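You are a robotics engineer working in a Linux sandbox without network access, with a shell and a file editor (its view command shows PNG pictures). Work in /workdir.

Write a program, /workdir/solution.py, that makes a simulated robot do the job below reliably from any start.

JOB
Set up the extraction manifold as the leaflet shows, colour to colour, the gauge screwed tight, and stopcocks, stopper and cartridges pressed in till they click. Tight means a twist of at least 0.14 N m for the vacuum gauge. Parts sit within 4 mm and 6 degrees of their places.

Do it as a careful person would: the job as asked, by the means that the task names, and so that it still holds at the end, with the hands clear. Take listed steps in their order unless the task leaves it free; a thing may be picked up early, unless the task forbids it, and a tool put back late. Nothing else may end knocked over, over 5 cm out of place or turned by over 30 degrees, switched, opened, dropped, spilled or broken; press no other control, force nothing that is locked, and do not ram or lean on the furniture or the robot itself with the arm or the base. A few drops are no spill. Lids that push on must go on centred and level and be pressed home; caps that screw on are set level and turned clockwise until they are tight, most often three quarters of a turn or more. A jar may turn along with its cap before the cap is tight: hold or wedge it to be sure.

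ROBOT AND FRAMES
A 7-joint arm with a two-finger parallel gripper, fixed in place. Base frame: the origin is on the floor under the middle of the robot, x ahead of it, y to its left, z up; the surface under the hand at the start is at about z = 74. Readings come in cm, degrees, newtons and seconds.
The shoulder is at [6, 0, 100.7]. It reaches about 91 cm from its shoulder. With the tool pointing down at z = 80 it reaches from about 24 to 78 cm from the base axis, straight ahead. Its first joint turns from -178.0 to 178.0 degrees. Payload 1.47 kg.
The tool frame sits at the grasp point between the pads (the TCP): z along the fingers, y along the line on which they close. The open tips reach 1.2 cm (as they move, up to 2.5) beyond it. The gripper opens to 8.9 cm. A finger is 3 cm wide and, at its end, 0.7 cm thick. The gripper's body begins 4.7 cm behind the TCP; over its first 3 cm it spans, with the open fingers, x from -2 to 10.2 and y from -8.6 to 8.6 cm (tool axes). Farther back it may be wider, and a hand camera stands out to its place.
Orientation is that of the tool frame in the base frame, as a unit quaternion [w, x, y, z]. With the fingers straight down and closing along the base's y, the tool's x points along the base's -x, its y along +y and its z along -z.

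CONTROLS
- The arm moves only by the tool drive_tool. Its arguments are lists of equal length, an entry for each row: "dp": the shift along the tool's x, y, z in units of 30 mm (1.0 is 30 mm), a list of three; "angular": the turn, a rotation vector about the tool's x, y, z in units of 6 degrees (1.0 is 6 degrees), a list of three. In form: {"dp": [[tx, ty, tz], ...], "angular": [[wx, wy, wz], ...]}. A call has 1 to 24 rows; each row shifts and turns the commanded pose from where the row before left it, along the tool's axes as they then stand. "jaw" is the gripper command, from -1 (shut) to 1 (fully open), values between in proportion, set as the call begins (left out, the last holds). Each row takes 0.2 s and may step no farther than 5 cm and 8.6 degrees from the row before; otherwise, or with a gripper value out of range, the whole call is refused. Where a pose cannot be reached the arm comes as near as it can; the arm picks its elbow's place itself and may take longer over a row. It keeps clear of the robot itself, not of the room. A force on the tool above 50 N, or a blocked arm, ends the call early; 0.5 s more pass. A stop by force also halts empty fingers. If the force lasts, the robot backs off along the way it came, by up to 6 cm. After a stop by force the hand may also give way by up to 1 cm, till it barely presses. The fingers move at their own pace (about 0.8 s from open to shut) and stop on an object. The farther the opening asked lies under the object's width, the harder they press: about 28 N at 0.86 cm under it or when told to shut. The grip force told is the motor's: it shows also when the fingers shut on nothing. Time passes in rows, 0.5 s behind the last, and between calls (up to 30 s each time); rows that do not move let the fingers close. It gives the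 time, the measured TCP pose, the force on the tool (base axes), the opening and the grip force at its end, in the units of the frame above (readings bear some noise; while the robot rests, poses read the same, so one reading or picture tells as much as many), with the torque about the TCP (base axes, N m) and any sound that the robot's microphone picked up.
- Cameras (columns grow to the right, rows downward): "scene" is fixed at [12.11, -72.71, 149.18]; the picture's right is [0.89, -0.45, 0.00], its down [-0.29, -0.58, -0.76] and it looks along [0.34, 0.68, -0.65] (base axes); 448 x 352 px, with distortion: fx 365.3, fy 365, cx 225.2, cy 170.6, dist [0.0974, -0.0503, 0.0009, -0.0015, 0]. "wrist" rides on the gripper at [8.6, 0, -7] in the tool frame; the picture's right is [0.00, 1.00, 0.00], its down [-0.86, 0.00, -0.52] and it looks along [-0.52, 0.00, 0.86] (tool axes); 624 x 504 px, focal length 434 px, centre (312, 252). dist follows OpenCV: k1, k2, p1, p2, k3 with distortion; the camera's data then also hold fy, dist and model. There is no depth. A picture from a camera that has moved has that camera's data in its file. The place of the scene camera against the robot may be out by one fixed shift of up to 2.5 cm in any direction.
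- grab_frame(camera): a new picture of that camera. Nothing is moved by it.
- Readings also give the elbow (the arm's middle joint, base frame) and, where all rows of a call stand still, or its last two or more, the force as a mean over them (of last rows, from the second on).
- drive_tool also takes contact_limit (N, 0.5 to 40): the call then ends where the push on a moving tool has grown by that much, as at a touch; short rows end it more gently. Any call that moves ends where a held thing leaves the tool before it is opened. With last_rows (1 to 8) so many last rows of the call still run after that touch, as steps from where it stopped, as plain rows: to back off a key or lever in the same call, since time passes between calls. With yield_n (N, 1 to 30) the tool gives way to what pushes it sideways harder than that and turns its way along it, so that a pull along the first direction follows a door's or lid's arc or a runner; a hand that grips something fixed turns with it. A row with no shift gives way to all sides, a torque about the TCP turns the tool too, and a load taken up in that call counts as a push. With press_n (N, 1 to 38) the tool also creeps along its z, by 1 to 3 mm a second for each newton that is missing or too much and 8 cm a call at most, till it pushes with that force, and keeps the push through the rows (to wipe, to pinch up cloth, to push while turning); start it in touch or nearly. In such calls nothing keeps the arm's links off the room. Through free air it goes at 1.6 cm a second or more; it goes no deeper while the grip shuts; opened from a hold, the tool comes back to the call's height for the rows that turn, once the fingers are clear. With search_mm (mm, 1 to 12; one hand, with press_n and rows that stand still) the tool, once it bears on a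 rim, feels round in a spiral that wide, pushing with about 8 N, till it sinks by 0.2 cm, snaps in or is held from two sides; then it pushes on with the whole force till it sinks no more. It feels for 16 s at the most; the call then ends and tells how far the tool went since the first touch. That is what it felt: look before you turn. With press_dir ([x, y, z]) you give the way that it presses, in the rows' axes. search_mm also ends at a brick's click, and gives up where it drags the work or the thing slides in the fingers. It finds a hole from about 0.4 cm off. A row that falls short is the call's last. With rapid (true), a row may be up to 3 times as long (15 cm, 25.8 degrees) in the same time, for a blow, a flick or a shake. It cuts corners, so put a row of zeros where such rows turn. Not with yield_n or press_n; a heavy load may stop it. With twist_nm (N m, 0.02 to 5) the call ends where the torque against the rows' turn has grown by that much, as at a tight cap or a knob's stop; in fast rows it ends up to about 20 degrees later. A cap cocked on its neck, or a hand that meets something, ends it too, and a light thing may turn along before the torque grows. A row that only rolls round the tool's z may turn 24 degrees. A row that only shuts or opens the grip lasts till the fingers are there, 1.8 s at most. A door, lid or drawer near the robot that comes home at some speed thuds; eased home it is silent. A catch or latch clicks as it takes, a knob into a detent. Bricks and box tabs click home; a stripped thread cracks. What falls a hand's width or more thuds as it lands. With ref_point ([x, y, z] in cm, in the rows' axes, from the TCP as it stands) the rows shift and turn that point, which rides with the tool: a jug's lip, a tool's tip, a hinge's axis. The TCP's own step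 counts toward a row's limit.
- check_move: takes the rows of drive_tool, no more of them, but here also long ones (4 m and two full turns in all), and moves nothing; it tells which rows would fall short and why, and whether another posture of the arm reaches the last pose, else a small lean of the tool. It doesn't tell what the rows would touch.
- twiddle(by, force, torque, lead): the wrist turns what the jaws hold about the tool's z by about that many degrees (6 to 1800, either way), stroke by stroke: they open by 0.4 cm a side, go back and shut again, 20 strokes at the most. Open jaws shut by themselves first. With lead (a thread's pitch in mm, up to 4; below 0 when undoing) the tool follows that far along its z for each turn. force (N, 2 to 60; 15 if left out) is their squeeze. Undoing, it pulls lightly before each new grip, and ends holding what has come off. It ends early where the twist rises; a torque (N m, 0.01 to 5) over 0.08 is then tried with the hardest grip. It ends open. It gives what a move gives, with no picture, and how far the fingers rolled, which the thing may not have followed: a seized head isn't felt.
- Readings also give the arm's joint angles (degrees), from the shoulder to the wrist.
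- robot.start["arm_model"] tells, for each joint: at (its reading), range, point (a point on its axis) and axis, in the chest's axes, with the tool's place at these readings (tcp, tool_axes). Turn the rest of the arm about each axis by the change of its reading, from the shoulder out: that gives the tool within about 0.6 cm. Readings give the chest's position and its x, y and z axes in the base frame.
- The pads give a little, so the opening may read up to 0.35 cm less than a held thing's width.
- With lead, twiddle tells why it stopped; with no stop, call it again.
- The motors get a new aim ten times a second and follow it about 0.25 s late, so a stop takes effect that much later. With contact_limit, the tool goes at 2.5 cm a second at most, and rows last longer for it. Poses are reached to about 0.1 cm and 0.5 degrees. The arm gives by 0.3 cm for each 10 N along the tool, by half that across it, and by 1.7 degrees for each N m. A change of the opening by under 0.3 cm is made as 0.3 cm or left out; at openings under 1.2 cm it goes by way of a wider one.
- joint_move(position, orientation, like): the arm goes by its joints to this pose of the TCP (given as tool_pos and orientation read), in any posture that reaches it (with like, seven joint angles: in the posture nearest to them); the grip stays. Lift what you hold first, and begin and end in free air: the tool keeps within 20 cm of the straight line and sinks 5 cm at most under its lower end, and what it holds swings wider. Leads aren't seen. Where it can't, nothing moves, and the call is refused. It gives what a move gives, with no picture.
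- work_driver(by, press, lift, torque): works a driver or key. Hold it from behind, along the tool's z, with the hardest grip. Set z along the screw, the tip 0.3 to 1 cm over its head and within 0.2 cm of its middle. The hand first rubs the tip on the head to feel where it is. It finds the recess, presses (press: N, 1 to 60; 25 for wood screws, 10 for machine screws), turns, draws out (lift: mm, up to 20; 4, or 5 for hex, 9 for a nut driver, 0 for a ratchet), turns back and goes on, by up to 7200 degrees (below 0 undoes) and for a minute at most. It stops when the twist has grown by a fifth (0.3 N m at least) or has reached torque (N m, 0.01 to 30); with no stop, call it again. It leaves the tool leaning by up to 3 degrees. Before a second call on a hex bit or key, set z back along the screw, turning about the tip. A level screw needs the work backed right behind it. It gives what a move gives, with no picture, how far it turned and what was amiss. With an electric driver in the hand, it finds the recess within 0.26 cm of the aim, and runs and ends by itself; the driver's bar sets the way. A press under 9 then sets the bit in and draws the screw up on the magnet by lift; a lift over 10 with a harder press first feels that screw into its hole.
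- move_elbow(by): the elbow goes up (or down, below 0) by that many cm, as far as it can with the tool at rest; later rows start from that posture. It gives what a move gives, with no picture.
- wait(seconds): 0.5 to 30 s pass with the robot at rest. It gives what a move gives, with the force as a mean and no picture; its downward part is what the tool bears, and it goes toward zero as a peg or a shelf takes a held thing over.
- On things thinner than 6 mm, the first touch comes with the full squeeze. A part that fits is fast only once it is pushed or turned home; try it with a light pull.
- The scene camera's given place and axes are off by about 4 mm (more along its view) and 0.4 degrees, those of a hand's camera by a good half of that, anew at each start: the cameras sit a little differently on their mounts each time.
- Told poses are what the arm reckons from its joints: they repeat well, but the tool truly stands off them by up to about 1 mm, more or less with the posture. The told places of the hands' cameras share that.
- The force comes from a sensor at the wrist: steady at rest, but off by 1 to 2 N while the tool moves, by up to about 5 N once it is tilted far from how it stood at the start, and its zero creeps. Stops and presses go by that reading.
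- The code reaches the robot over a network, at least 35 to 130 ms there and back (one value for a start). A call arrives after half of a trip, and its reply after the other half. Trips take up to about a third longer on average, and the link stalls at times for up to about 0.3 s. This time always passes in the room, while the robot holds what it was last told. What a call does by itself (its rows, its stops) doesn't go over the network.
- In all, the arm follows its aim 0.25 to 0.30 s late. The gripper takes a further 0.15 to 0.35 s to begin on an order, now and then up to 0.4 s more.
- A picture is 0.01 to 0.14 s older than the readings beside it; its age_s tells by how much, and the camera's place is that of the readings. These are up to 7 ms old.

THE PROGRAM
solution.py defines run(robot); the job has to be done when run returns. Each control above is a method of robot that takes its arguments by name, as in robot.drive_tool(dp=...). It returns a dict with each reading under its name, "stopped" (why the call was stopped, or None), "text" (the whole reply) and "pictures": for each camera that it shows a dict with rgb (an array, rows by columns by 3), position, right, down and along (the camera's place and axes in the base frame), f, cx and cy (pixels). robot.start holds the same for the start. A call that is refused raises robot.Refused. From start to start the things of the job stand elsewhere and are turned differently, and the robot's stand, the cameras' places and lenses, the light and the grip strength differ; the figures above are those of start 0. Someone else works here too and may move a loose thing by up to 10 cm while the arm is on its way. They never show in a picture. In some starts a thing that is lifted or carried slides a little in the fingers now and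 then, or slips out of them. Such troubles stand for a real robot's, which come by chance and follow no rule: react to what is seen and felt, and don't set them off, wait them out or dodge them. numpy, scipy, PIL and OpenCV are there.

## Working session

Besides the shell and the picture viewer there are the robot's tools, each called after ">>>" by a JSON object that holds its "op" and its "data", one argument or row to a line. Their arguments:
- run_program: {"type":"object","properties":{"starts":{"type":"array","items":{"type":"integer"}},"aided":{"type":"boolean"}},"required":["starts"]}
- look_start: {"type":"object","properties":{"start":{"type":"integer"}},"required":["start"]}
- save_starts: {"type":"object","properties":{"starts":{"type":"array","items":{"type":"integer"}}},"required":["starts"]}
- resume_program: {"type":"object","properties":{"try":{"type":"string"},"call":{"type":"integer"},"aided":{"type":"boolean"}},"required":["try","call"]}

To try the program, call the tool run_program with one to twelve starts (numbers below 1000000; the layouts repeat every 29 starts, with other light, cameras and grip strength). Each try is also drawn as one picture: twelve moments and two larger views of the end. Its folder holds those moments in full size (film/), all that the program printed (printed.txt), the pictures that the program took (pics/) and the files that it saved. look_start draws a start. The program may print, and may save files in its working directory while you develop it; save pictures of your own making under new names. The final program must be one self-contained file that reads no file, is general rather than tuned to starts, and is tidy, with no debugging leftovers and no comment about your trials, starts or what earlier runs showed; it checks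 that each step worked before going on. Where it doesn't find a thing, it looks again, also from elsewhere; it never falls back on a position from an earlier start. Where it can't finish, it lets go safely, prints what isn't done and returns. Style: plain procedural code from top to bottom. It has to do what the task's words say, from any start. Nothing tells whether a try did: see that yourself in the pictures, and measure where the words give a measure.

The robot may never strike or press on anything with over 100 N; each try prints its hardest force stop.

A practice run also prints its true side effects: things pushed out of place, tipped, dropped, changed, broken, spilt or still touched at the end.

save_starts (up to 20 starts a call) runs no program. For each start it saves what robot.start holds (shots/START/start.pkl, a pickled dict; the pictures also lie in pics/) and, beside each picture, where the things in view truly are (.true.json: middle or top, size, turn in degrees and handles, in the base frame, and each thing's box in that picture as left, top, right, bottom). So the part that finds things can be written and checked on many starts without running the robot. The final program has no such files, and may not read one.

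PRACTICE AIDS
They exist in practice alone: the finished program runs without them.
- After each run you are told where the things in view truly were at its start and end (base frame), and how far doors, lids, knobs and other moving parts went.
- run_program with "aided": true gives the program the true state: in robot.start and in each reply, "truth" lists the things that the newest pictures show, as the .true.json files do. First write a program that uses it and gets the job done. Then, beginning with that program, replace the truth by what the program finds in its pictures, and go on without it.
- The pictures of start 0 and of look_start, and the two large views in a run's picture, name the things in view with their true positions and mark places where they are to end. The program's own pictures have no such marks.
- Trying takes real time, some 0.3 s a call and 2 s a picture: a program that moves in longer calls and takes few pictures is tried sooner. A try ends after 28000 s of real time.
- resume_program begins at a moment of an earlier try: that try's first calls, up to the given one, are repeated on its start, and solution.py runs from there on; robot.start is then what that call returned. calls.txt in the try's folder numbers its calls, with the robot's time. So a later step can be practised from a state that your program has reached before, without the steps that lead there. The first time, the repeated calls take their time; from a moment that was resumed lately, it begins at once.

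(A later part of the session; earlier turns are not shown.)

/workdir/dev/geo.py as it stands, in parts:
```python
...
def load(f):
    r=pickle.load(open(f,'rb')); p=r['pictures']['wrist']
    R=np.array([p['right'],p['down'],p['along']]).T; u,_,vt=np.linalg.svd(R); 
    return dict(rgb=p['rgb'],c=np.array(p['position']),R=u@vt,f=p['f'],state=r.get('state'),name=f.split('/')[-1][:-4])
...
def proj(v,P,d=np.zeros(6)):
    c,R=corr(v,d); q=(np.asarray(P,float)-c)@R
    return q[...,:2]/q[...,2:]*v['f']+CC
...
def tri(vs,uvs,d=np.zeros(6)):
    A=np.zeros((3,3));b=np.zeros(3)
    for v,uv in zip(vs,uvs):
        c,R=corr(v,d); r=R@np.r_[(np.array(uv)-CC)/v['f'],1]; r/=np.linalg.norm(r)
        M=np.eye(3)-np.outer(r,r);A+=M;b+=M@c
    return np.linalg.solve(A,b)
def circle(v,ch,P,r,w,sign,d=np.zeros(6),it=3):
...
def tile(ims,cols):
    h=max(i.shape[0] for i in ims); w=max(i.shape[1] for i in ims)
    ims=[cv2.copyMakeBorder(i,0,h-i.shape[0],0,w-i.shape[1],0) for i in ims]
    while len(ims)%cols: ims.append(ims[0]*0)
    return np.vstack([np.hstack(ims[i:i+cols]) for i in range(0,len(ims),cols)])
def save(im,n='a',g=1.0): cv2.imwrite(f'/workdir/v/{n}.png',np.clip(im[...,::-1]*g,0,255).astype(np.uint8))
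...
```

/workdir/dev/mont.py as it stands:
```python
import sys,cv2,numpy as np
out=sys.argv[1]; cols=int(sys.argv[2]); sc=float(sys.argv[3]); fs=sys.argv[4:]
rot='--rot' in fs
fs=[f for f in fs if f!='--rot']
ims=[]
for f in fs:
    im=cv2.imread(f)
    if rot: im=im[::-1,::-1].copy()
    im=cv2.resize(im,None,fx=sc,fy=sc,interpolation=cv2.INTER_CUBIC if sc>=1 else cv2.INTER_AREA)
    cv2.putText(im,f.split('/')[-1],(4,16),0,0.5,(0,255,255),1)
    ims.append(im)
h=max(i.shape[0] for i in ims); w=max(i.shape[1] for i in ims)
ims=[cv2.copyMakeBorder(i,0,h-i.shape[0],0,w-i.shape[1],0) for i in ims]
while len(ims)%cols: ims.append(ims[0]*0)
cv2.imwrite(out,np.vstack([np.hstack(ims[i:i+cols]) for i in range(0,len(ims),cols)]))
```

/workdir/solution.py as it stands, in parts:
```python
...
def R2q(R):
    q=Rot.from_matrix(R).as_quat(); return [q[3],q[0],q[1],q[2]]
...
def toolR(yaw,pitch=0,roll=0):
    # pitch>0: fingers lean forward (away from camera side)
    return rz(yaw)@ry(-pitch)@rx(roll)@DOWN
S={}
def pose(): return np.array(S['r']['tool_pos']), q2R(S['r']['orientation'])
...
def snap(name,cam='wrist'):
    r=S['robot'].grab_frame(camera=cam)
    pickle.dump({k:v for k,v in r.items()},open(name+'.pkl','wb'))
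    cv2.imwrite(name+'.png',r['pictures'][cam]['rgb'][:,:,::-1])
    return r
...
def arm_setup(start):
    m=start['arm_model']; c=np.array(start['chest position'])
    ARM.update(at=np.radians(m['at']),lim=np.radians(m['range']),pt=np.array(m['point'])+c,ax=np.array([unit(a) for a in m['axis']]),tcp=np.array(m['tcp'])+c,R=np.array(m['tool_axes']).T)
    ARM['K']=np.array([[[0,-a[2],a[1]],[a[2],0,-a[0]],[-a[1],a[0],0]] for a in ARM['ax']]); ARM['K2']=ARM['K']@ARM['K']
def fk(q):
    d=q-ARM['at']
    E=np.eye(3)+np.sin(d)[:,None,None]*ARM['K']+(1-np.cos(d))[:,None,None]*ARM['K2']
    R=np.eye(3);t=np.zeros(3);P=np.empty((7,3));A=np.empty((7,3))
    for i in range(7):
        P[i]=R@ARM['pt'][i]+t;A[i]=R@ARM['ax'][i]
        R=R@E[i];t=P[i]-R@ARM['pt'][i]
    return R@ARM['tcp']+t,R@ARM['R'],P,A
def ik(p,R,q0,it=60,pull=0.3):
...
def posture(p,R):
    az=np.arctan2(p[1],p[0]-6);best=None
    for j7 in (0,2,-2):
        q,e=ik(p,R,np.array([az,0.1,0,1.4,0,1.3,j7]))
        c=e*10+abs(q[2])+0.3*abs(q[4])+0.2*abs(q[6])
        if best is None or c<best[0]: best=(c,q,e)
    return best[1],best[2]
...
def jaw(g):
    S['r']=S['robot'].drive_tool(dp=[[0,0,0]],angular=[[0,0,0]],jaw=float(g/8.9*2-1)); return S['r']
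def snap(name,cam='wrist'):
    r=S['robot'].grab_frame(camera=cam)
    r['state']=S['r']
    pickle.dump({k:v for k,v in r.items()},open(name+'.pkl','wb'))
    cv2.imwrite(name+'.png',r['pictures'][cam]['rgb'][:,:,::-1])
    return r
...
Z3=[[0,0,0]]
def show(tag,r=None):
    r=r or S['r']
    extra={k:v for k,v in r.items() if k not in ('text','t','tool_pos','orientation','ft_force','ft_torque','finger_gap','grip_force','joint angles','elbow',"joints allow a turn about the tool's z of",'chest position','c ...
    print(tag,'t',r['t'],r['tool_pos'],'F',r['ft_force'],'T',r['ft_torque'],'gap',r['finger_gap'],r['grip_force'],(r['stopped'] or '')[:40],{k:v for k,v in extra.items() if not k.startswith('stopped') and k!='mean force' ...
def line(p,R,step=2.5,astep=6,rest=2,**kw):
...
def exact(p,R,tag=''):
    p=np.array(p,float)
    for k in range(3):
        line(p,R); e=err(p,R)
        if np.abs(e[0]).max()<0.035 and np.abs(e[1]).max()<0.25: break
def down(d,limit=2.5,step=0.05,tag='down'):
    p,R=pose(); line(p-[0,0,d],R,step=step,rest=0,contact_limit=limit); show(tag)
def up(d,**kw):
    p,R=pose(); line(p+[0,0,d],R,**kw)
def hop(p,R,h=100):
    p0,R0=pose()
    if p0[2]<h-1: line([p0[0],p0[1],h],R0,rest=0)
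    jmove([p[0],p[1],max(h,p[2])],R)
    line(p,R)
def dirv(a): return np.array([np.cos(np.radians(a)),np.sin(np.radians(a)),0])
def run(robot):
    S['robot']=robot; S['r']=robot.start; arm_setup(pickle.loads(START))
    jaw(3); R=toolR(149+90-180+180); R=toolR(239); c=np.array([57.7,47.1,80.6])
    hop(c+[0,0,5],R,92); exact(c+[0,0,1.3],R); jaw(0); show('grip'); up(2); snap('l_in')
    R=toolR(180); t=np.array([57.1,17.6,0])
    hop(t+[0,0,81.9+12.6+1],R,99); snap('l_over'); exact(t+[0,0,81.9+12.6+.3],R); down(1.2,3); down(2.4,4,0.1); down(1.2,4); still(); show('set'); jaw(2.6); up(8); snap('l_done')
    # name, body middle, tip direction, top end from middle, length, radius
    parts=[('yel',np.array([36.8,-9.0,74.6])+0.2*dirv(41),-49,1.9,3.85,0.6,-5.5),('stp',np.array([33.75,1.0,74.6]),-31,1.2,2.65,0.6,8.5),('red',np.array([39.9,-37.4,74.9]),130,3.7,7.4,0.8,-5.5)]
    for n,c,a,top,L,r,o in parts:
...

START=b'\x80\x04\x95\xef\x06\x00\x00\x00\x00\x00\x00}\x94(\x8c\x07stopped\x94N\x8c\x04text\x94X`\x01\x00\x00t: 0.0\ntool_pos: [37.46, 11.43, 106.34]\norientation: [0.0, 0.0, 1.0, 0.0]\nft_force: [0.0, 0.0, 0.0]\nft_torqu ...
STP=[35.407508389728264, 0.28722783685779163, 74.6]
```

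```bash
cd /workdir/dev && cat > m3.py <<'E'
from geo import *
d=np.load('d0.npy')
V={v['name']:v for v in map(load,glob.glob('../runs/006_start0/*.pkl'))}
def u(x,y,c,r): return np.array([(x-374*c)/.6,(y-302*r)/.6])
a=[(461,109),(496,109),(531,109),(591,109),(626,109),(661,109)]
b=[(150,1047),(198,1047),(246,1048),None,(328,1049),None]
for i in (0,1,2,4):
    vs=[V['l_done'],V['yel_overp']]; P=tri(vs,[u(*a[i],1,0),u(*b[i],0,3)],d)
    for k in range(3):
        us=[proj(v,circle(v,v['rgb'].mean(2).astype(float),P,0.25,0.15,1,d)[0],d) for v in vs]; P=tri(vs,us,d)
    print(i,P,[circle(v,v['rgb'].mean(2).astype(float),P,0.25,0.15,1,d) for v in vs+[V['yel_done'],V['stp_overp']]])
print(V['l_done']['state']['tool_pos'],V['yel_overp']['state']['tool_pos'],V['yel_inp']['state']['tool_pos'])
ims=[cv2.resize(V[n]['rgb'][150:400,190:440],None,fx=2.5,fy=2.5,interpolation=cv2.INTER_CUBIC) for n in ('yel_overp','yel_inp','l_over','stp_overp')]
save(tile(ims,2),'a',1.2)
E
python m3.py
```

```text
0 [57.94967467 25.31884468 89.86110197] [(array([57.87778564, 25.38123967, 89.86110197]), np.float64(0.18580220413824797), np.float64(0.03186643138711129)), (array([58.02514949, 25.26843807, 89.86110197]), np.float64(0.30432171563583904), np.float64(0.013013769360172223)), (array([58.00711979, 25.29539885, 89.86110197]), np.float64(0.29738473106754654), np.float64(0.012420307845594315)), (array([58.04352728, 25.31899775, 89.86110197]), np.float64(0.25775303520647985), np.float64(0.04535287859420071))]
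1 [58.02900379 22.42995124 89.76523344] [(array([58.06287192, 22.33326794, 89.76523344]), np.float64(0.2160012329837864), np.float64(0.026181298423069977)), (array([58.04012225, 22.42465457, 89.76523344]), np.float64(0.2137399297165594), np.float64(0.0026971783069167678)), (array([58.02023997, 22.43705242, 89.76523344]), np.float64(0.21327468276858597), np.float64(0.003960891165166833)), (array([57.97978871, 22.43006543, 89.76523344]), np.float64(0.25390299102175307), np.float64(0.04473343652082684))]
2 [57.99813754 19.65344374 90.05967074] [(array([57.89980005, 19.66084765, 90.05967074]), np.float64(0.3316111067148061), np.float64(0.03726473048139342)), (array([58.07051363, 19.63067083, 90.05967074]), np.float64(0.29787170834790655), np.float64(0.012752492410222645)), (array([58.13434566, 19.6505871 , 90.05967074]), np.float64(0.2127381276065348), np.float64(0.0034539214175047525)), (array([57.94445565, 19.65349506, 90.05967074]), np.float64(0.2518390553946359), np.float64(0.030199510527377717))]
4 [54.55647412 10.42128114 82.85509842] [(array([54.68099187, 10.38421557, 82.85509842]), np.float64(0.2871597677867622), np.float64(0.004142119300361589)), (array([54.42675694, 10.43948573, 82.85509842]), np.float64(0.3035239165206604), np.float64(0.03368732923138024)), (array([54.49284206, 10.34435642, 82.85509842]), np.float64(0.26551066580838295), np.float64(0.02666677850761387)), (array([54.47878146, 10.42475736, 82.85509842]), np.float64(0.19874990635653564), np.float64(0.030621258533637386))]
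[57.14, 17.55, 102.79] [57.12, 23.1, 96.06] [57.09, 23.07, 93.93]
```

View /workdir/v/a.png

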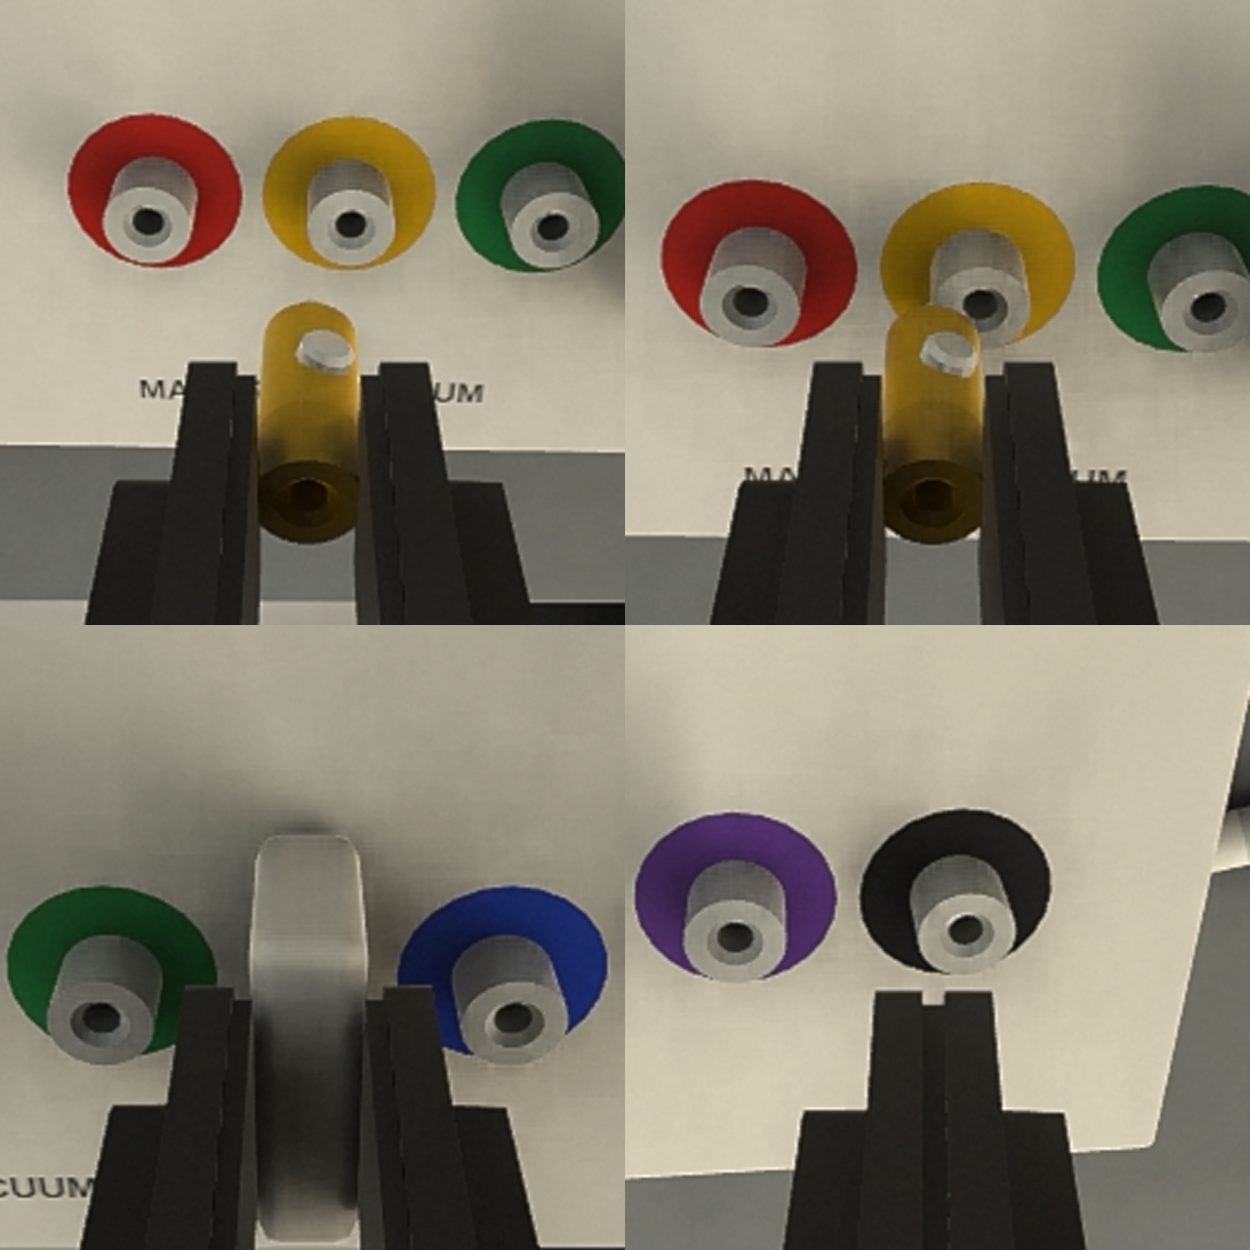

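```bash
cd /workdir/dev && cat > m3.py <<'E'
from geo import *
d=np.load('d0.npy')
V={v['name']:v for v in map(load,glob.glob('../runs/006_start0/*.pkl'))}
vs=[V[n] for n in ('l_done','yel_overp','stp_overp')]
for P in ([58,25.4,88.3],[58,22.4,88.3],[58,19.4,88.3],[58,14.4,88.3],[58,11.4,88.3]):
    P=np.array(P)
    for k in range(4):
        ok=[v for v in vs if 30<proj(v,P,d)[0]<594]
        cs=[circle(v,255-v['rgb'].min(2).astype(float),P,1.32,0.5 if k==0 else .2,-1,d) for v in ok]; P=tri(ok,[proj(v,c[0],d) for v,c in zip(ok,cs)],d)
    print(P.round(2),[round(c[1],3) for c in cs])
    P=P+[0,0,1.2]
    for k in range(4):
        cs=[circle(v,v['rgb'].mean(2).astype(float),P,0.21,0.1,1,d) for v in ok]; P=tri(ok,[proj(v,c[0],d) for v,c in zip(ok,cs)],d)
    print('   ',P.round(2),[round(c[1],3) for c in cs])
E
python m3.py
```

```text
[56.96 25.56 86.76] [np.float64(1.331), np.float64(1.437)]
    [56.84 25.63 87.63] [np.float64(0.18), np.float64(0.25)]
[57.82 22.41 88.56] [np.float64(1.269), np.float64(1.286)]
    [57.89 22.4  89.45] [np.float64(0.222), np.float64(0.219)]
[57.78 19.45 88.46] [np.float64(1.26), np.float64(1.304)]
    [57.8  19.55 89.68] [np.float64(0.229), np.float64(0.305)]
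[57.93 14.43 88.23] [np.float64(1.361), np.float64(1.288), np.float64(1.309)]
    [57.74 14.48 89.2 ] [np.float64(0.137), np.float64(0.226), np.float64(0.214)]
[57.97 11.6  89.28] [np.float64(1.245), np.float64(1.298)]
    [57.8  11.52 90.02] [np.float64(0.256), np.float64(0.226)]
```

```bash
cd /workdir && python - <<'E'
s=open('solution.py').read()
i=s.index('def run(robot):'); j=s.index("START=b'")
new='''def tr(name):
    r=snap('t')
    for t in r['truth']:
        if t.get('name')==name or name in str(t.get('name')): return t
def run(robot):
    S['robot']=robot; arm_setup(pickle.loads(START)); S['r']=robot.wait(seconds=0.5)
    r=snap('t'); print(type(r['truth'])); print([t for t in r['truth'] if 'lid' in str(t) or 'yellow stop' in str(t) or 'rack' in str(t)])
'''
open('solution.py','w').write(s[:i]+new+s[j:])
E
cat shots/0/pics/*wrist*.true.json | head -c 900
```

```text
{"time_s": 0.0, "things": [{"name": "collection rack", "centre": [51.0, 44.6, 79.6], "size": [21.6, 7.6, 11.3], "yaw": -91.0, "tilt": 0, "foot_top_z": [74.0, 85.3], "box": [520, 202, 624, 301]}, {"name": "manifold lid", "centre": [71.1, 50.6, 77.3], "size": [24.5, 10.5, 6.6], "yaw": -31.0, "tilt": 0, "foot_top_z": [74.0, 80.6], "box": [582, 364, 624, 447]}, {"name": "red collection tube", "centre": [39.2, 45.8, 79.5], "size": [1.6, 1.6, 10.0], "yaw": -95.0, "tilt": 0, "foot_top_z": [74.5, 84.5]}, {"name": "yellow collection tube", "centre": [40.1, 55.9, 79.5], "size": [1.6, 1.6, 10.0], "yaw": -95.0, "tilt": 0, "foot_top_z": [74.5, 84.5]}, {"name": "green collection tube", "centre": [38.9, 42.4, 79.5], "size": [1.6, 1.6, 10.0], "yaw": -95.0, "tilt": 0, "foot_top_z": [74.5, 84.5]}, {"name": "blue collection tube", "centre": [39.8, 52.5, 79.5], "size": [1.6, 1.6, 10.0], "yaw": -95.0, "tilt"
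```

>>> {"op": "resume_program", "data": {
  "try": "006_start0",
  "call": 263,
  "aided": true
}}

```text
start 0: the program ran to its end; ended at 495 s after 2 calls; force stops 1, the hardest at 60 N; side effects: none; picture: runs/007_start0/film.png
truly, at the start (base frame, cm): collection rack middle [51.0, 44.6, 79.6], turned -91.0 degrees; manifold lid middle [71.1, 50.6, 77.3], turned -31.0 degrees; red collection tube middle [39.2, 45.8, 79.5], turned -95.0 degrees; yellow collection tube middle [40.1, 55.9, 79.5], turned -95.0 degrees; green collection tube middle [38.9, 42.4, 79.5], turned -95.0 degrees; blue collection tube middle [39.8, 52.5, 79.5], turned -95.0 degrees; purple collection tube middle [39.5, 49.2, 79.5], turned -95.0 degrees; red stopcock middle [82.5, -18.0, 74.7], turned 9.0 degrees; red extraction cartridge middle [39.9, -37.4, 74.9], turned 130.0 degrees; yellow stopcock middle [36.8, -9.0, 74.5], turned -139.0 degrees; yellow extraction cartridge middle [71.7, 12.3, 74.9], turned -1.0 degrees; green stopcock middle [42.4, -6.8, 74.5], turned -6.0 degrees; green extraction cartridge middle [42.2, 7.0, 74.9], turned -167.0 degrees; blue stopcock middle [65.6, -2.2, 74.5], turned -133.0 degrees; blue extraction cartridge middle [47.9, 15.3, 74.9], turned 104.0 degrees; purple stopcock middle [73.5, -2.4, 74.5], turned -120.0 degrees
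truly, at the end (base frame, cm): collection rack middle [56.8, 17.0, 80.4], turned -94.0 degrees; manifold lid middle [56.7, 16.8, 87.3], turned -95.0 degrees; yellow collection tube middle [40.1, 55.9, 79.5], turned -95.0 degrees; purple collection tube middle [39.5, 49.2, 79.5], turned -95.0 degrees; red stopcock middle [82.5, -18.0, 74.7], turned 9.0 degrees; red extraction cartridge middle [39.9, -37.4, 74.9], turned 130.0 degrees; yellow stopcock middle [69.3, 58.7, 75.0], turned -163.0 degrees; yellow extraction cartridge middle [71.7, 12.3, 74.9], turned -1.0 degrees; green stopcock middle [42.4, -6.8, 74.5], turned -6.0 degrees; green extraction cartridge middle [42.2, 7.0, 74.9], turned -167.0 degrees; blue stopcock middle [65.6, -2.2, 74.5], turned -133.0 degrees; blue extraction cartridge middle [47.9, 15.3, 74.9], turned 104.0 degrees; purple stopcock middle [73.5, -2.4, 74.5], turned -120.0 degrees; purple extraction cartridge middle [51.0, -0.5, 74.9], turned 107.0 degrees; blanking stopper middle [35.4, 0.1, 74.6], turned 152.0 degrees; vacuum gauge middle [55.4, -0.3, 83.3], turned -73.0 degrees
<class 'list'>
[{'name': 'collection rack', 'centre': [56.8, 17.0, 80.4], 'size': [21.6, 7.6, 11.3], 'yaw': -94.0, 'tilt': 0, 'foot_top_z': [74.8, 86.1]}, {'name': 'manifold lid', 'centre': [56.7, 16.8, 87.3], 'size': [24.5, 10.5, 6.6], 'yaw': -95.0, 'tilt': 0, 'foot_top_z': [84.0, 90.6]}, {'name': 'yellow stopcock', 'centre': [69.3, 58.7, 75.0], 'size': [1.2, 2.0, 3.8], 'yaw': -163.0, 'tilt': 90, 'foot_top_z': [74.0, 76.0]}]
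```

```bash
cd /workdir
python - <<'E'
s=open('solution.py').read()
i=s.index('def tr(name):'); j=s.index("START=b'")
new='''def tr(name):
    r=snap('t')
    for t in r['truth']:
        if name in t['name']: return t
def jpath(q0,q1,depth=0):
    ts=[fk(q0+(q1-q0)*s) for s in np.linspace(0,1,11)]
    P=np.array([t[0] for t in ts]); L=P[0]+np.linspace(0,1,11)[:,None]*(P[-1]-P[0])
    if depth>2 or ((L[:,2]-P[:,2]).max()<2 and np.linalg.norm(P-L,axis=1).max()<12): return [q1]
    p=P[5].copy(); p[2]=max(p[2],L[5,2]); qm,e=ik(p,ts[5][1],(q0+q1)/2)
    return jpath(q0,qm,depth+1)+jpath(qm,q1,depth+1)
def jmove(p,R):
    q,e=posture(np.array(p,float),R); assert e<0.2,(p,e)
    for w in jpath(np.radians(S['r']['joint angles']),q):
        t,Rt=fk(w)[:2]
        S['r']=S['robot'].joint_move(position=[float(x) for x in t],orientation=[float(x) for x in R2q(Rt)],like=np.degrees(w).tolist())
def run(robot):
    S['robot']=robot; arm_setup(pickle.loads(START)); S['r']=robot.wait(seconds=0.5)
    lid=np.array([56.7,16.8,89.3]); u=dirv(-95)
    parts=[('grn',np.array([42.4,-6.8,74.6])+0.2*dirv(174),84,1.9,3.85,0.6,-2.5),('stp',np.array([35.4,0.1,74.6]),-28,1.2,2.65,0.6,8.5),('red',np.array([39.9,-37.4,74.9]),130,3.7,7.4,0.8,-2.5)]
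    for n,c,a,top,L,r,o in parts:
        jaw(3.4); R=toolR(a if n!='stp' else a+180)
        hop([c[0],c[1],82],R,99); snap(n+'_pre'); exact([c[0],c[1],76.62],R); jaw(0); show(n+' grip'); up(3); snap(n+'_in')
        s=np.array([52.,44,74+r]); b=70
        R=toolR(b if n!='stp' else b+180); hop([s[0],s[1],77.5],R,99); down(1.2,2.5); jaw(3.4); up(6); snap(n+'_staged')
        R=toolR(b+180,-60); apex=s-dirv(b)*(top-(0.45 if n!='red' else 2.2))-[0,0,r]
        p=apex-R@[-1.6,0,2.5]; jaw(2.6)
        hop(p+[0,0,3],R,90); snap(n+'_pre2'); exact(p+[0,0,0.3],R); down(1.0,2.5); p1,R1=pose()
        p1,R1=pose(); jaw(0); show('grip'); p2,R2=pose(); up(4); snap(n+'_in2')
        tip=R1.T@(s+dirv(b)*(L-top)-p1); tip[1]=0
        R=toolR(110,30); h=np.array([51.085,-16.956,75.6]) if n!='red' else np.array([62.596,-18.56,77.53])
        hop(h-R@tip+[0,0,1.5],R,99); snap(n+'_overh'); exact(h-R@tip+[0,0,0.2],R)
        if n=='red': down(2.4,2.5,0.1)
        down(1.2,2.5); p1,R1=pose(); print('tip',p1+R1@tip-h); snap(n+'_inh'); jaw(2.6); up(5); snap(n+'_stand'); print(tr('red extraction' if n=='red' else 'green stop'))
        dep=0.75 if n!='red' else 3.0
        R=toolR({'grn':200,'stp':180,'red':150}[n]); g=0.7 if n=='grn' else 1.2 if n=='stp' else 1.5
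        p=h+[0,0,L-dep-g+2.5]; jaw(3 if n=='red' else 2.4); hop(p+[0,0,4],R,88); snap(n+'_pre3'); exact(p,R); jaw(0); show('grip'); up(5); snap(n+'_in3')
        R=toolR(175 if n!='red' else 85); port=lid+u*o+[0,0,3.1*(n=='red')]; p=port+[0,0,L-g+2.5]
        hop(p+[0,0,1.5],R,102); snap(n+'_overp'); t=tr('manifold lid'); print(t)
        p[:2]=(np.array(t['centre'])+dirv(t['yaw'])*o)[:2]
        exact(p+[0,0,0.3],R); down(1.2,2.5); snap(n+'_inp')
        for k in (6,12,18,24,30):
            S['r']=robot.drive_tool(dp=Z3*6,angular=Z3*6,press_n=k,**({'search_mm':3} if k==6 else {})); show('press %d'%k)
            if 'click' in S['r']['text'] or k==6: print(S['r']['text'])
            if 'click' in S['r']['text']: break
        jaw(2.0 if n!='red' else 3); up(6); snap(n+'_done'); print(tr('red extraction' if n=='red' else 'green stop'))
'''
open('solution.py','w').write(s[:i]+new+s[j:])
E
```

```text
(no output)
```

>>> {"op": "resume_program", "data": {
  "try": "006_start0",
  "call": 263,
  "aided": true
}}

```text
start 0: the program crashed; ended at 808 s after 188 calls; force stops 0; side effects: none; picture: runs/008_start0/film.png
truly, at the start (base frame, cm): collection rack middle [51.0, 44.6, 79.6], turned -91.0 degrees; manifold lid middle [71.1, 50.6, 77.3], turned -31.0 degrees; red collection tube middle [39.2, 45.8, 79.5], turned -95.0 degrees; yellow collection tube middle [40.1, 55.9, 79.5], turned -95.0 degrees; green collection tube middle [38.9, 42.4, 79.5], turned -95.0 degrees; blue collection tube middle [39.8, 52.5, 79.5], turned -95.0 degrees; purple collection tube middle [39.5, 49.2, 79.5], turned -95.0 degrees; red stopcock middle [82.5, -18.0, 74.7], turned 9.0 degrees; red extraction cartridge middle [39.9, -37.4, 74.9],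 turned 130.0 degrees; yellow stopcock middle [36.8, -9.0, 74.5], turned -139.0 degrees; yellow extraction cartridge middle [71.7, 12.3, 74.9], turned -1.0 degrees; green stopcock middle [42.4, -6.8, 74.5], turned -6.0 degrees; green extraction cartridge middle [42.2, 7.0, 74.9], turned -167.0 degrees; blue stopcock middle [65.6, -2.2, 74.5], turned -133.0 degrees; blue extraction cartridge middle [47.9, 15.3, 74.9], turned 104.0 degrees; purple stopcock middle [73.5, -2.4, 74.5], turned -120.0 degrees
truly, at the end (base frame, cm): collection rack middle [57.5, 17.2, 80.4], turned -95.0 degrees; manifold lid middle [57.5, 17.1, 87.3], turned -95.0 degrees; yellow collection tube middle [40.1, 55.9, 79.5], turned -95.0 degrees; purple collection tube middle [39.5, 49.2, 79.5], turned -95.0 degrees; red stopcock middle [82.5, -18.0, 74.7], turned 9.0 degrees; red extraction cartridge middle [53.6, 43.5, 74.9], turned -17.0 degrees; yellow stopcock middle [69.3, 58.7, 75.0], turned -163.0 degrees; yellow extraction cartridge middle [71.7, 12.3, 74.9], turned -1.0 degrees; green stopcock middle [51.8, 43.9, 74.5], turned -19.0 degrees; green extraction cartridge middle [42.2, 7.0, 74.9], turned -167.0 degrees; blue stopcock middle [65.6, -2.2, 74.5], turned -133.0 degrees; blue extraction cartridge middle [47.9, 15.3, 74.9], turned 104.0 degrees; purple stopcock middle [73.5, -2.4, 74.5], turned -120.0 degrees; purple extraction cartridge middle [51.0, -0.5, 74.9], turned 107.0 degrees; blanking stopper middle [63.1, 41.1, 74.6], turned 164.0 degrees; vacuum gauge middle [55.8, 0.0, 83.3], turned -74.0 degrees
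.08, 0.03] gap 0.0 22.1  {'hardest press of base, trunk or arm so far': '55 N', 'stops so far': '12, the hardest at 60 N'}
press 18 t 749.6 [56.5, 8.32, 91.42] F [-4.7, -4.1, 17.5] T [0.0, 0.15, 0.03] gap 0.0 21.9  {'hardest press of base, trunk or arm so far': '55 N', 'stops so far': '12, the hardest at 60 N'}
press 24 t 751.4 [56.51, 8.32, 91.41] F [-8.0, -4.7, 24.2] T [0.0, 0.29, 0.03] gap 0.0 22.2  {'hardest press of base, trunk or arm so far': '55 N', 'stops so far': '12, the hardest at 60 N'}
press 30 t 753.3 [56.51, 8.33, 91.41] F [-10.7, -5.1, 29.3] T [-0.02, 0.34, 0.02] gap 0.0 21.7  {'hardest press of base, trunk or arm so far': '55 N', 'stops so far': '12, the hardest at 60 N'}
{'name': 'green stopcock', 'centre': [51.9, 43.9, 74.5], 'size': [1.2, 2.0, 3.8], 'yaw': -20.0, 'tilt': 90, 'foot_top_z': [73.7, 75.4]}
red grip t 769.5 [39.96, -37.44, 76.59] F [-0.4, -0.5, 0.2] T [0.07, -0.06, 0.0] gap 1.55 27.7  {'hardest press of base, trunk or arm so far': '55 N', 'stops so far': '12, the hardest at 60 N'}
down t 782.1 [52.0, 44.05, 77.67] F [0.2, -0.1, 1.2] T [0.06, -0.01, 0.0] gap 1.52 27.6 stopped in row 3: the force on the tool  {'hardest press of base, trunk or arm so far': '55 N', 'stops so far': '12, the hardest at 60 N'}
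down t 803.0 [50.37, 41.66, 82.49] F [1.2, -0.5, 0.7] T [-0.1, 0.15, 0.17] gap 2.55 0.0 stopped in row 16: the arm was blocked ( {'the forearm leant on something, up to 54 N': '', 'hardest press of base, trunk or arm so far': '55 N', 'stops so far': '17, the hardest at 60 N'}
grip t 804.2 [50.38, 41.66, 82.49] F [1.4, -0.3, 0.9] T [-0.12, 0.16, 0.18] gap 0.0 22.8  {'hardest press of base, trunk or arm so far': '55 N', 'stops so far': '17, the hardest at 60 N'}
Traceback (most recent call last):
  File "solution.py", line 152, in run
    hop(h-R@tip+[0,0,1.5],R,99); snap(n+'_overh'); exact(h-R@tip+[0,0,0.2],R)
    ~~~^^^^^^^^^^^^^^^^^^^^^^^^
  File "solution.py", line 119, in hop
    jmove([p[0],p[1],max(h,p[2])],R)
    ~~~~~^^^^^^^^^^^^^^^^^^^^^^^^^^^
  File "solution.py", line 133, in jmove
    q,e=posture(np.array(p,float),R); assert e<0.2,(p,e)
                                             ^^^^^
AssertionError: ([np.float64(65.29034928192354), np.float64(-25.96266381220873), 99], np.float64(6.691195735617419))
```

```bash
cd /workdir && cut -c1-330 runs/008_start0/printed.txt | head -60; cd runs/008_start0; python ../../dev/mont.py /workdir/v/a.png 4 0.6 grn_pre.png grn_in.png grn_staged.png grn_pre2.png stp_pre.png stp_in.png stp_staged.png stp_pre2.png red_pre.png red_in.png red_staged.png red_pre2.png
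```

```text
grn grip t 505.7 [42.22, -6.77, 76.62] F [-0.2, 0.0, 0.2] T [0.0, -0.1, 0.0] gap 2.0 28.1  {'stops so far': '2, the hardest at 60 N'}
down t 519.0 [52.02, 43.89, 76.64] F [0.2, 0.2, 0.5] T [-0.03, -0.04, -0.01] gap 2.05 27.6 stopped in row 19: the force on the tool {'stops so far': '2, the hardest at 60 N'}
down t 540.2 [51.32, 41.66, 85.86] F [1.2, 0.0, 0.9] T [-0.17, 0.15, 0.14] gap 2.6 0.0 stopped in row 20: the arm was blocked ( {'the forearm leant on something, up to 50 N': '', 'hardest press of base, trunk or arm so far': '50 N', 'stops so far': '7, the hardest at 60 N'}
grip t 541.4 [51.3, 41.67, 85.87] F [1.0, 0.0, 1.0] T [-0.17, 0.14, 0.12] gap 0.0 22.2  {'hardest press of base, trunk or arm so far': '50 N', 'stops so far': '7, the hardest at 60 N'}
down t 564.8 [55.01, -27.67, 78.59] F [0.3, -1.1, -0.2] T [0.12, 0.05, 0.0] gap 0.0 22.7  {'hardest press of base, trunk or arm so far': '50 N', 'stops so far': '7, the hardest at 60 N'}
tip [ 0.02411653  0.02147845 -0.87244763]
{'name': 'green stopcock', 'centre': [52.0, 43.9, 74.5], 'size': [1.2, 2.0, 3.8], 'yaw': -20.0, 'tilt': 90, 'foot_top_z': [73.7, 75.4]}
grip t 577.3 [51.07, -16.99, 80.53] F [-0.3, -0.4, -0.3] T [0.05, -0.05, 0.0] gap 0.0 22.3  {'hardest press of base, trunk or arm so far': '50 N', 'stops so far': '7, the hardest at 60 N'}
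{'name': 'manifold lid', 'centre': [56.9, 16.9, 87.3], 'size': [24.5, 10.5, 6.6], 'yaw': -94.0, 'tilt': 0, 'foot_top_z': [84.0, 90.6]}
down t 596.6 [57.09, 19.41, 94.02] F [-0.4, -0.4, 0.1] T [0.05, -0.07, 0.0] gap 0.0 22.8  {'hardest press of base, trunk or arm so far': '50 N', 'stops so far': '7, the hardest at 60 N'}
press 6 t 615.8 [57.05, 18.88, 91.42] F [2.1, 0.6, 5.8] T [0.05, -0.07, -0.01] gap 0.0 22.8  {'the tool went since the first touch': [0.01, -0.49, 0.0], 'hardest press of base, trunk or arm so far': '50 N', 'stops so far': '7, the hardest at 60 N'}
t: 615.8
tool_pos: [57.05, 18.88, 91.42]
orientation: [0.001, 0.999, -0.044, 0.002]
ft_force: [2.1, 0.6, 5.8]
mean force: [0.58, 0.04, 5.43]
ft_torque: [0.05, -0.07, -0.01]
finger_gap: 0.0
grip_force: 22.8
joint angles: [17.6, 16.8, 3.0, 104.5, -1.2, 58.5, 26.2]
elbow: [18.71, 4.31, 127.2]
joints allow a turn about the tool's z of: [150.0, -210.0]
the tool went since the first touch: [0.01, -0.49, 0.0]
chest position: [-0.02, 0.0, 100.69]
chest axes: [[1.0, 0.0, 0.0], [0.0, 1.0, 0.0], [0.0, 0.0, 1.0]]
hardest press of base, trunk or arm so far: 50 N
stops so far: 7, the hardest at 60 N
press 12 t 617.6 [57.05, 18.87, 91.41] F [-0.9, -0.5, 12.0] T [0.02, 0.02, 0.0] gap 0.0 22.9  {'hardest press of base, trunk or arm so far': '50 N', 'stops so far': '7, the hardest at 60 N'}
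press 18 t 619.5 [57.05, 18.88, 91.41] F [-4.1, -1.8, 18.3] T [0.02, 0.09, 0.0] gap 0.0 22.5  {'hardest press of base, trunk or arm so far': '50 N', 'stops so far': '7, the hardest at 60 N'}
press 24 t 621.3 [57.05, 18.88, 91.41] F [-6.5, -2.7, 22.9] T [0.0, 0.16, 0.0] gap 0.0 21.7  {'hardest press of base, trunk or arm so far': '50 N', 'stops so far': '7, the hardest at 60 N'}
press 30 t 623.1 [57.05, 18.88, 91.41] F [-9.8, -3.9, 29.4] T [-0.03, 0.23, 0.0] gap 0.0 22.1  {'hardest press of base, trunk or arm so far': '50 N', 'stops so far': '7, the hardest at 60 N'}
{'name': 'green stopcock', 'centre': [52.0, 43.9, 74.5], 'size': [1.2, 2.0, 3.8], 'yaw': -20.0, 'tilt': 90, 'foot_top_z': [73.7, 75.4]}
stp grip t 639.8 [35.36, 0.11, 76.65] F [-0.1, 0.0, 0.1] T [-0.01, -0.03, 0.0] gap 1.25 28.4  {'hardest press of base, trunk or arm so far': '50 N', 'stops so far': '7, the hardest at 60 N'}
down t 650.2 [52.1, 43.99, 77.79] F [-0.3, -0.2, 0.6] T [0.02, -0.06, 0.0] gap 1.25 28.1 stopped in row 4: the force on the tool  {'hardest press of base, trunk or arm so far': '50 N', 'stops so far': '7, the hardest at 60 N'}
down t 670.7 [51.87, 42.36, 85.77] F [1.1, -0.3, 0.8] T [-0.12, 0.14, 0.14] gap 2.6 0.0 stopped in row 20: the arm was blocked ( {'the forearm leant on something, up to 55 N': '', 'hardest press of base, trunk or arm so far': '55 N', 'stops so far': '12, the hardest at 60 N'}
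grip t 671.9 [51.89, 42.38, 85.8] F [1.2, -0.3, 0.6] T [-0.1, 0.13, 0.16] gap 0.0 22.6  {'hardest press of base, trunk or arm so far': '55 N', 'stops so far': '12, the hardest at 60 N'}
down t 694.2 [55.04, -27.42, 77.36] F [1.4, -1.0, 1.5] T [0.1, 0.07, -0.01] gap 0.0 23.0  {'hardest press of base, trunk or arm so far': '55 N', 'stops so far': '12, the hardest at 60 N'}
tip [ 0.12742739  0.10148549 -0.85723582]
{'name': 'green stopcock', 'centre': [51.9, 43.9, 74.5], 'size': [1.2, 2.0, 3.8], 'yaw': -20.0, 'tilt': 90, 'foot_top_z': [73.7, 75.4]}
grip t 709.1 [51.08, -17.0, 78.91] F [0.0, -0.3, -0.1] T [0.05, 0.01, 0.01] gap 0.0 22.9  {'hardest press of base, trunk or arm so far': '55 N', 'stops so far': '12, the hardest at 60 N'}
{'name': 'manifold lid', 'centre': [57.2, 16.9, 87.3], 'size': [24.5, 10.5, 6.6], 'yaw': -95.0, 'tilt': 0, 'foot_top_z': [84.0, 90.6]}
down t 728.0 [56.41, 8.45, 92.28] F [0.1, -0.3, -0.1] T [0.04, 0.01, 0.0] gap 0.0 22.4  {'hardest press of base, trunk or arm so far': '55 N', 'stops so far': '12, the hardest at 60 N'}
press 6 t 745.9 [56.5, 8.32, 91.42] F [1.3, -2.9, 6.0] T [0.01, -0.02, 0.02] gap 0.0 21.4  {'the tool went since the first touch': [0.04, -0.14, 0.0], 'hardest press of base, trunk or arm so far': '55 N', 'stops so far': '12, the hardest at 60 N'}
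t: 745.9
tool_pos: [56.5, 8.32, 91.42]
orientation: [-0.002, 0.999, -0.039, 0.006]
ft_force: [1.3, -2.9, 6.0]
mean force: [-0.53, -0.65, 5.64]
ft_torque: [0.01, -0.02, 0.02]
finger_gap: 0.0
grip_force: 21.4
joint angles: [8.9, 10.4, 0.4, 113.3, 0.1, 55.6, 13.7]
elbow: [16.3, 1.69, 128.59]
joints allow a turn about the tool's z of: [160.0, -190.0]
the tool went since the first touch: [0.04, -0.14, 0.0]
chest position: [-0.01, -0.01, 100.69]
chest axes: [[1.0, 0.0, 0.0001], [0.0, 1.0, 0.0001], [-0.0001, -0.0001, 1.0]]
hardest press of base, trunk or arm so far: 55 N
stops so far: 12, the hardest at 60 N
press 12 t 747.7 [56.5, 8.32, 91.42] F [-2.1, -3.7, 12.6] T [0.0, 0.08, 0.03] gap 0.0 22.1  {'hardest press of base, trunk or arm so far': '55 N', 'stops so far': '12, the hardest at 60 N'}
```

View /workdir/runs/008_start0/film.png

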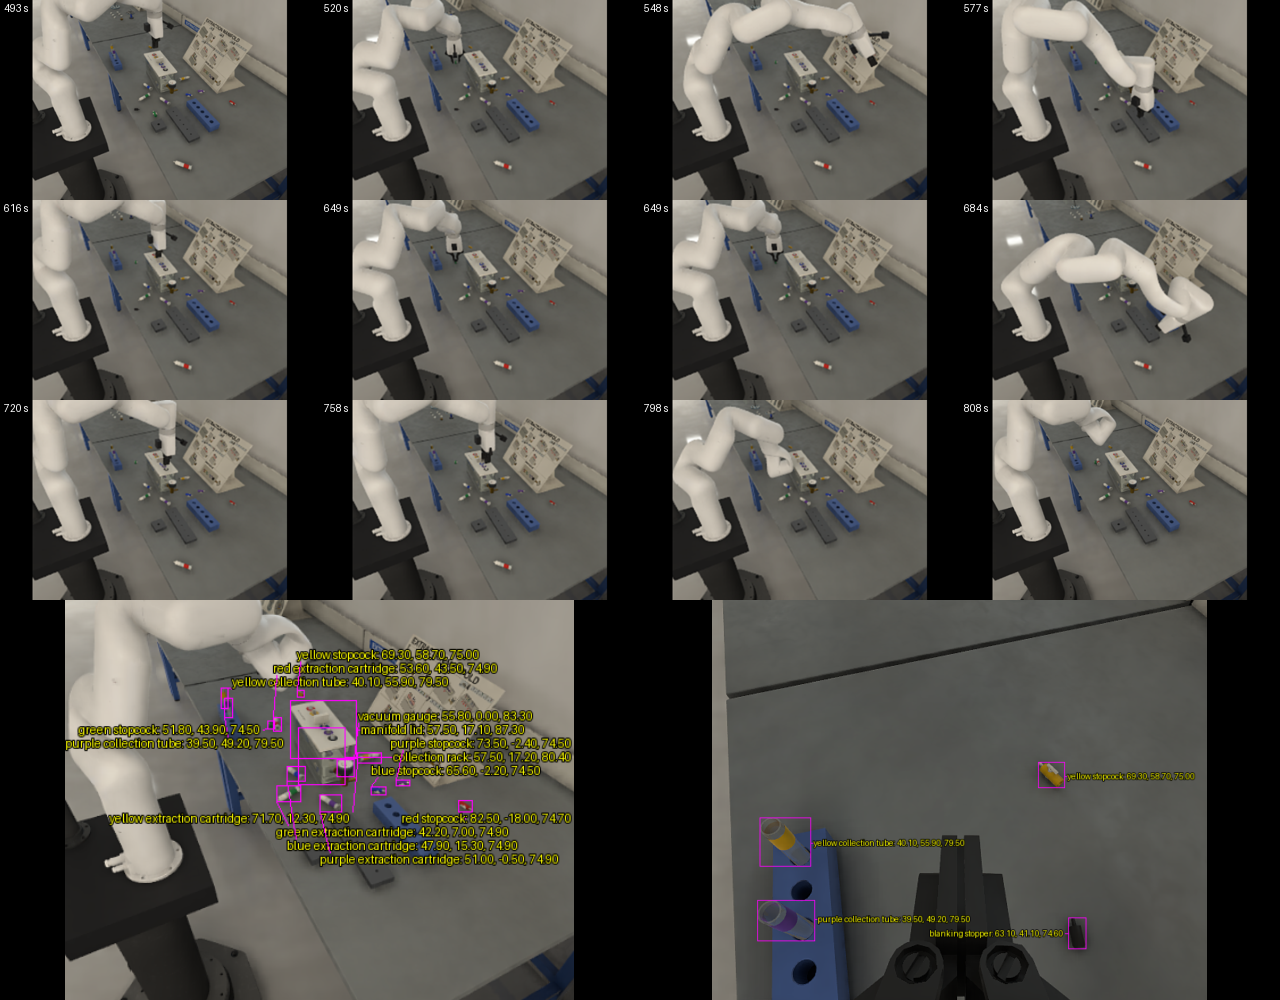

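```bash
cd /workdir && cat > /tmp/t.py <<'E'
import pickle,numpy as np
exec(open('dev/base0.py').read()); exec(open('dev/kin0.py').read())
st=pickle.load(open('shots/0/start.pkl','rb')); arm_setup(st); np.set_printoptions(precision=2,suppress=True)
for f in ('006_start0/yel_pre2','006_start0/stp_pre2','006_start0/red_pre2','008_start0/grn_pre2','008_start0/grn_in2','008_start0/red_pre2'):
    s=pickle.load(open('runs/'+f+'.pkl','rb'))['state']; q=np.radians(s['joint angles']); t,R,P,A=fk(q); print(f,s['joint angles'],s['tool_pos'],s['elbow']); print(P[3:].round(1).tolist())
t,R,P,A=fk(np.zeros(7)); print(t,R,P,A); print(st['arm_model']['range'])
E
python /tmp/t.py; ls runs/008_start0/film runs/008_start0/pics | head -40; cat runs/008_start0/film/*.json | head -c 600
```

```text
006_start0/yel_pre2 [-12.1, 51.9, 56.7, 126.5, 14.0, -29.1, -63.9] [54.06, 40.56, 82.48] [31.2, -0.91, 116.5]
[[31.2, -0.9, 116.5], [36.6, 25.4, 93.9], [36.6, 25.4, 93.9], [47.5, 30.4, 91.3]]
006_start0/stp_pre2 [27.0, 46.1, -0.2, 120.1, -38.4, -48.4, 9.3] [53.7, 40.5, 79.8] [27.99, 11.21, 117.29]
[[28.0, 11.2, 117.2], [42.1, 18.2, 85.8], [42.1, 18.2, 85.8], [47.1, 29.4, 87.4]]
006_start0/red_pre2 [25.9, 46.3, -0.5, 120.9, -40.0, -50.1, 9.7] [53.54, 39.56, 79.67] [28.31, 10.8, 117.2]
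[[28.3, 10.8, 117.1], [42.1, 17.2, 85.5], [42.1, 17.2, 85.5], [47.0, 28.3, 87.1]]
008_start0/grn_pre2 [22.9, 39.6, 0.9, 118.6, -58.2, -47.1, 19.5] [51.37, 41.55, 85.32] [26.91, 8.9, 119.9]
[[26.9, 8.9, 119.9], [45.0, 17.2, 91.0], [45.0, 17.2, 91.0], [46.7, 29.3, 92.5]]
008_start0/grn_in2 [21.5, 33.2, 2.4, 120.4, -60.0, -45.1, 21.4] [51.32, 41.65, 89.87] [24.91, 7.7, 122.29]
[[24.9, 7.7, 122.3], [45.0, 17.1, 95.1], [45.0, 17.1, 95.1], [46.4, 29.2, 96.8]]
008_start0/red_pre2 [22.4, 39.6, 1.4, 119.1, -58.1, -47.0, 19.1] [51.14, 41.41, 85.09] [27.01, 8.81, 119.91]
[[26.9, 8.8, 119.9], [44.8, 17.0, 90.8], [44.8, 17.0, 90.8], [46.6, 29.1, 92.4]]
[ -4.12   0.   188.92] [[-1.  0.  0.]
 [-0. -1.  0.]
 [ 0.  0.  1.]] [[  5.98   0.   100.69]
 [  5.98   0.   100.69]
 [  5.98   0.   129.99]
 [ 11.23  -0.   129.99]
 [  3.48   0.   164.24]
 [  3.48   0.   164.24]
 [ -4.12   0.   173.94]] [[ 0.  0.  1.]
 [ 0.  1.  0.]
 [-0.  0.  1.]
 [-0.  1. -0.]
 [ 0.  0.  1.]
 [-0.  1. -0.]
 [ 0.  0.  1.]]
[[-175.0, 175.0], [-116.0, 118.0], [-175.0, 175.0], [-3.0, 181.0], [-175.0, 175.0], [-95.0, 178.0], [-175.0, 175.0]]
runs/008_start0/film:
00_493s.png
01_520s.png
02_548s.png
03_577s.png
04_616s.png
05_649s.png
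06_649s.png
07_684s.png
08_720s.png
09_758s.png
10_798s.png
11_808s.png

runs/008_start0/pics:
300_wrist.json
300_wrist.png
306_wrist.json
306_wrist.png
311_wrist.json
311_wrist.png
319_wrist.json
319_wrist.png
325_wrist.json
325_wrist.png
332_wrist.json
332_wrist.png
340_wrist.json
340_wrist.png
345_wrist.json
345_wrist.png
348_wrist.json
348_wrist.png
349_wrist.json
349_wrist.png
354_wrist.json
354_wrist.png
359_wrist.json
359_wrist.png
363_wrist.jsoncat: 'runs/008_start0/film/*.json': No such file or directory
```

```bash
cd /workdir && python - <<'E'
s=open('solution.py').read()
s=s.replace("s=np.array([52.,44,74+r]); b=70","s=np.array([55.,42,74+r]); b=58")
s=s.replace("R=toolR(110,30); h=","R=toolR(110 if n!='red' else 60,30); h=")
s=s.replace("hop(h-R@tip+[0,0,1.5],R,99); snap(n+'_overh');","hop(h-R@tip+[0,0,1.5],R,98); snap(n+'_overh'); snap(n+'_sc1','scene');")
s=s.replace("snap(n+'_pre2');","snap(n+'_pre2'); snap(n+'_sc0','scene');")
s=s.replace("snap(n+'_inp')","snap(n+'_inp'); snap(n+'_sc2','scene')")
s=s.replace("**({'search_mm':3} if k==6 else {})","**({'search_mm':3} if k==6 else {'yield_n':2})")
s=s.replace("if 'click' in S['r']['text'] or k==6:","if 'click' in S['r']['text']:")
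s=s.replace("not k.startswith('stopped')","not k.startswith('stop')")
open('solution.py','w').write(s)
E
grep -n "extra=" solution.py | cut -c1-400
```

```text
97:    extra={k:v for k,v in r.items() if k not in ('text','t','tool_pos','orientation','ft_force','ft_torque','finger_gap','grip_force','joint angles','elbow',"joints allow a turn about the tool's z of",'chest position','chest axes','truth','pictures','stopped')}
```

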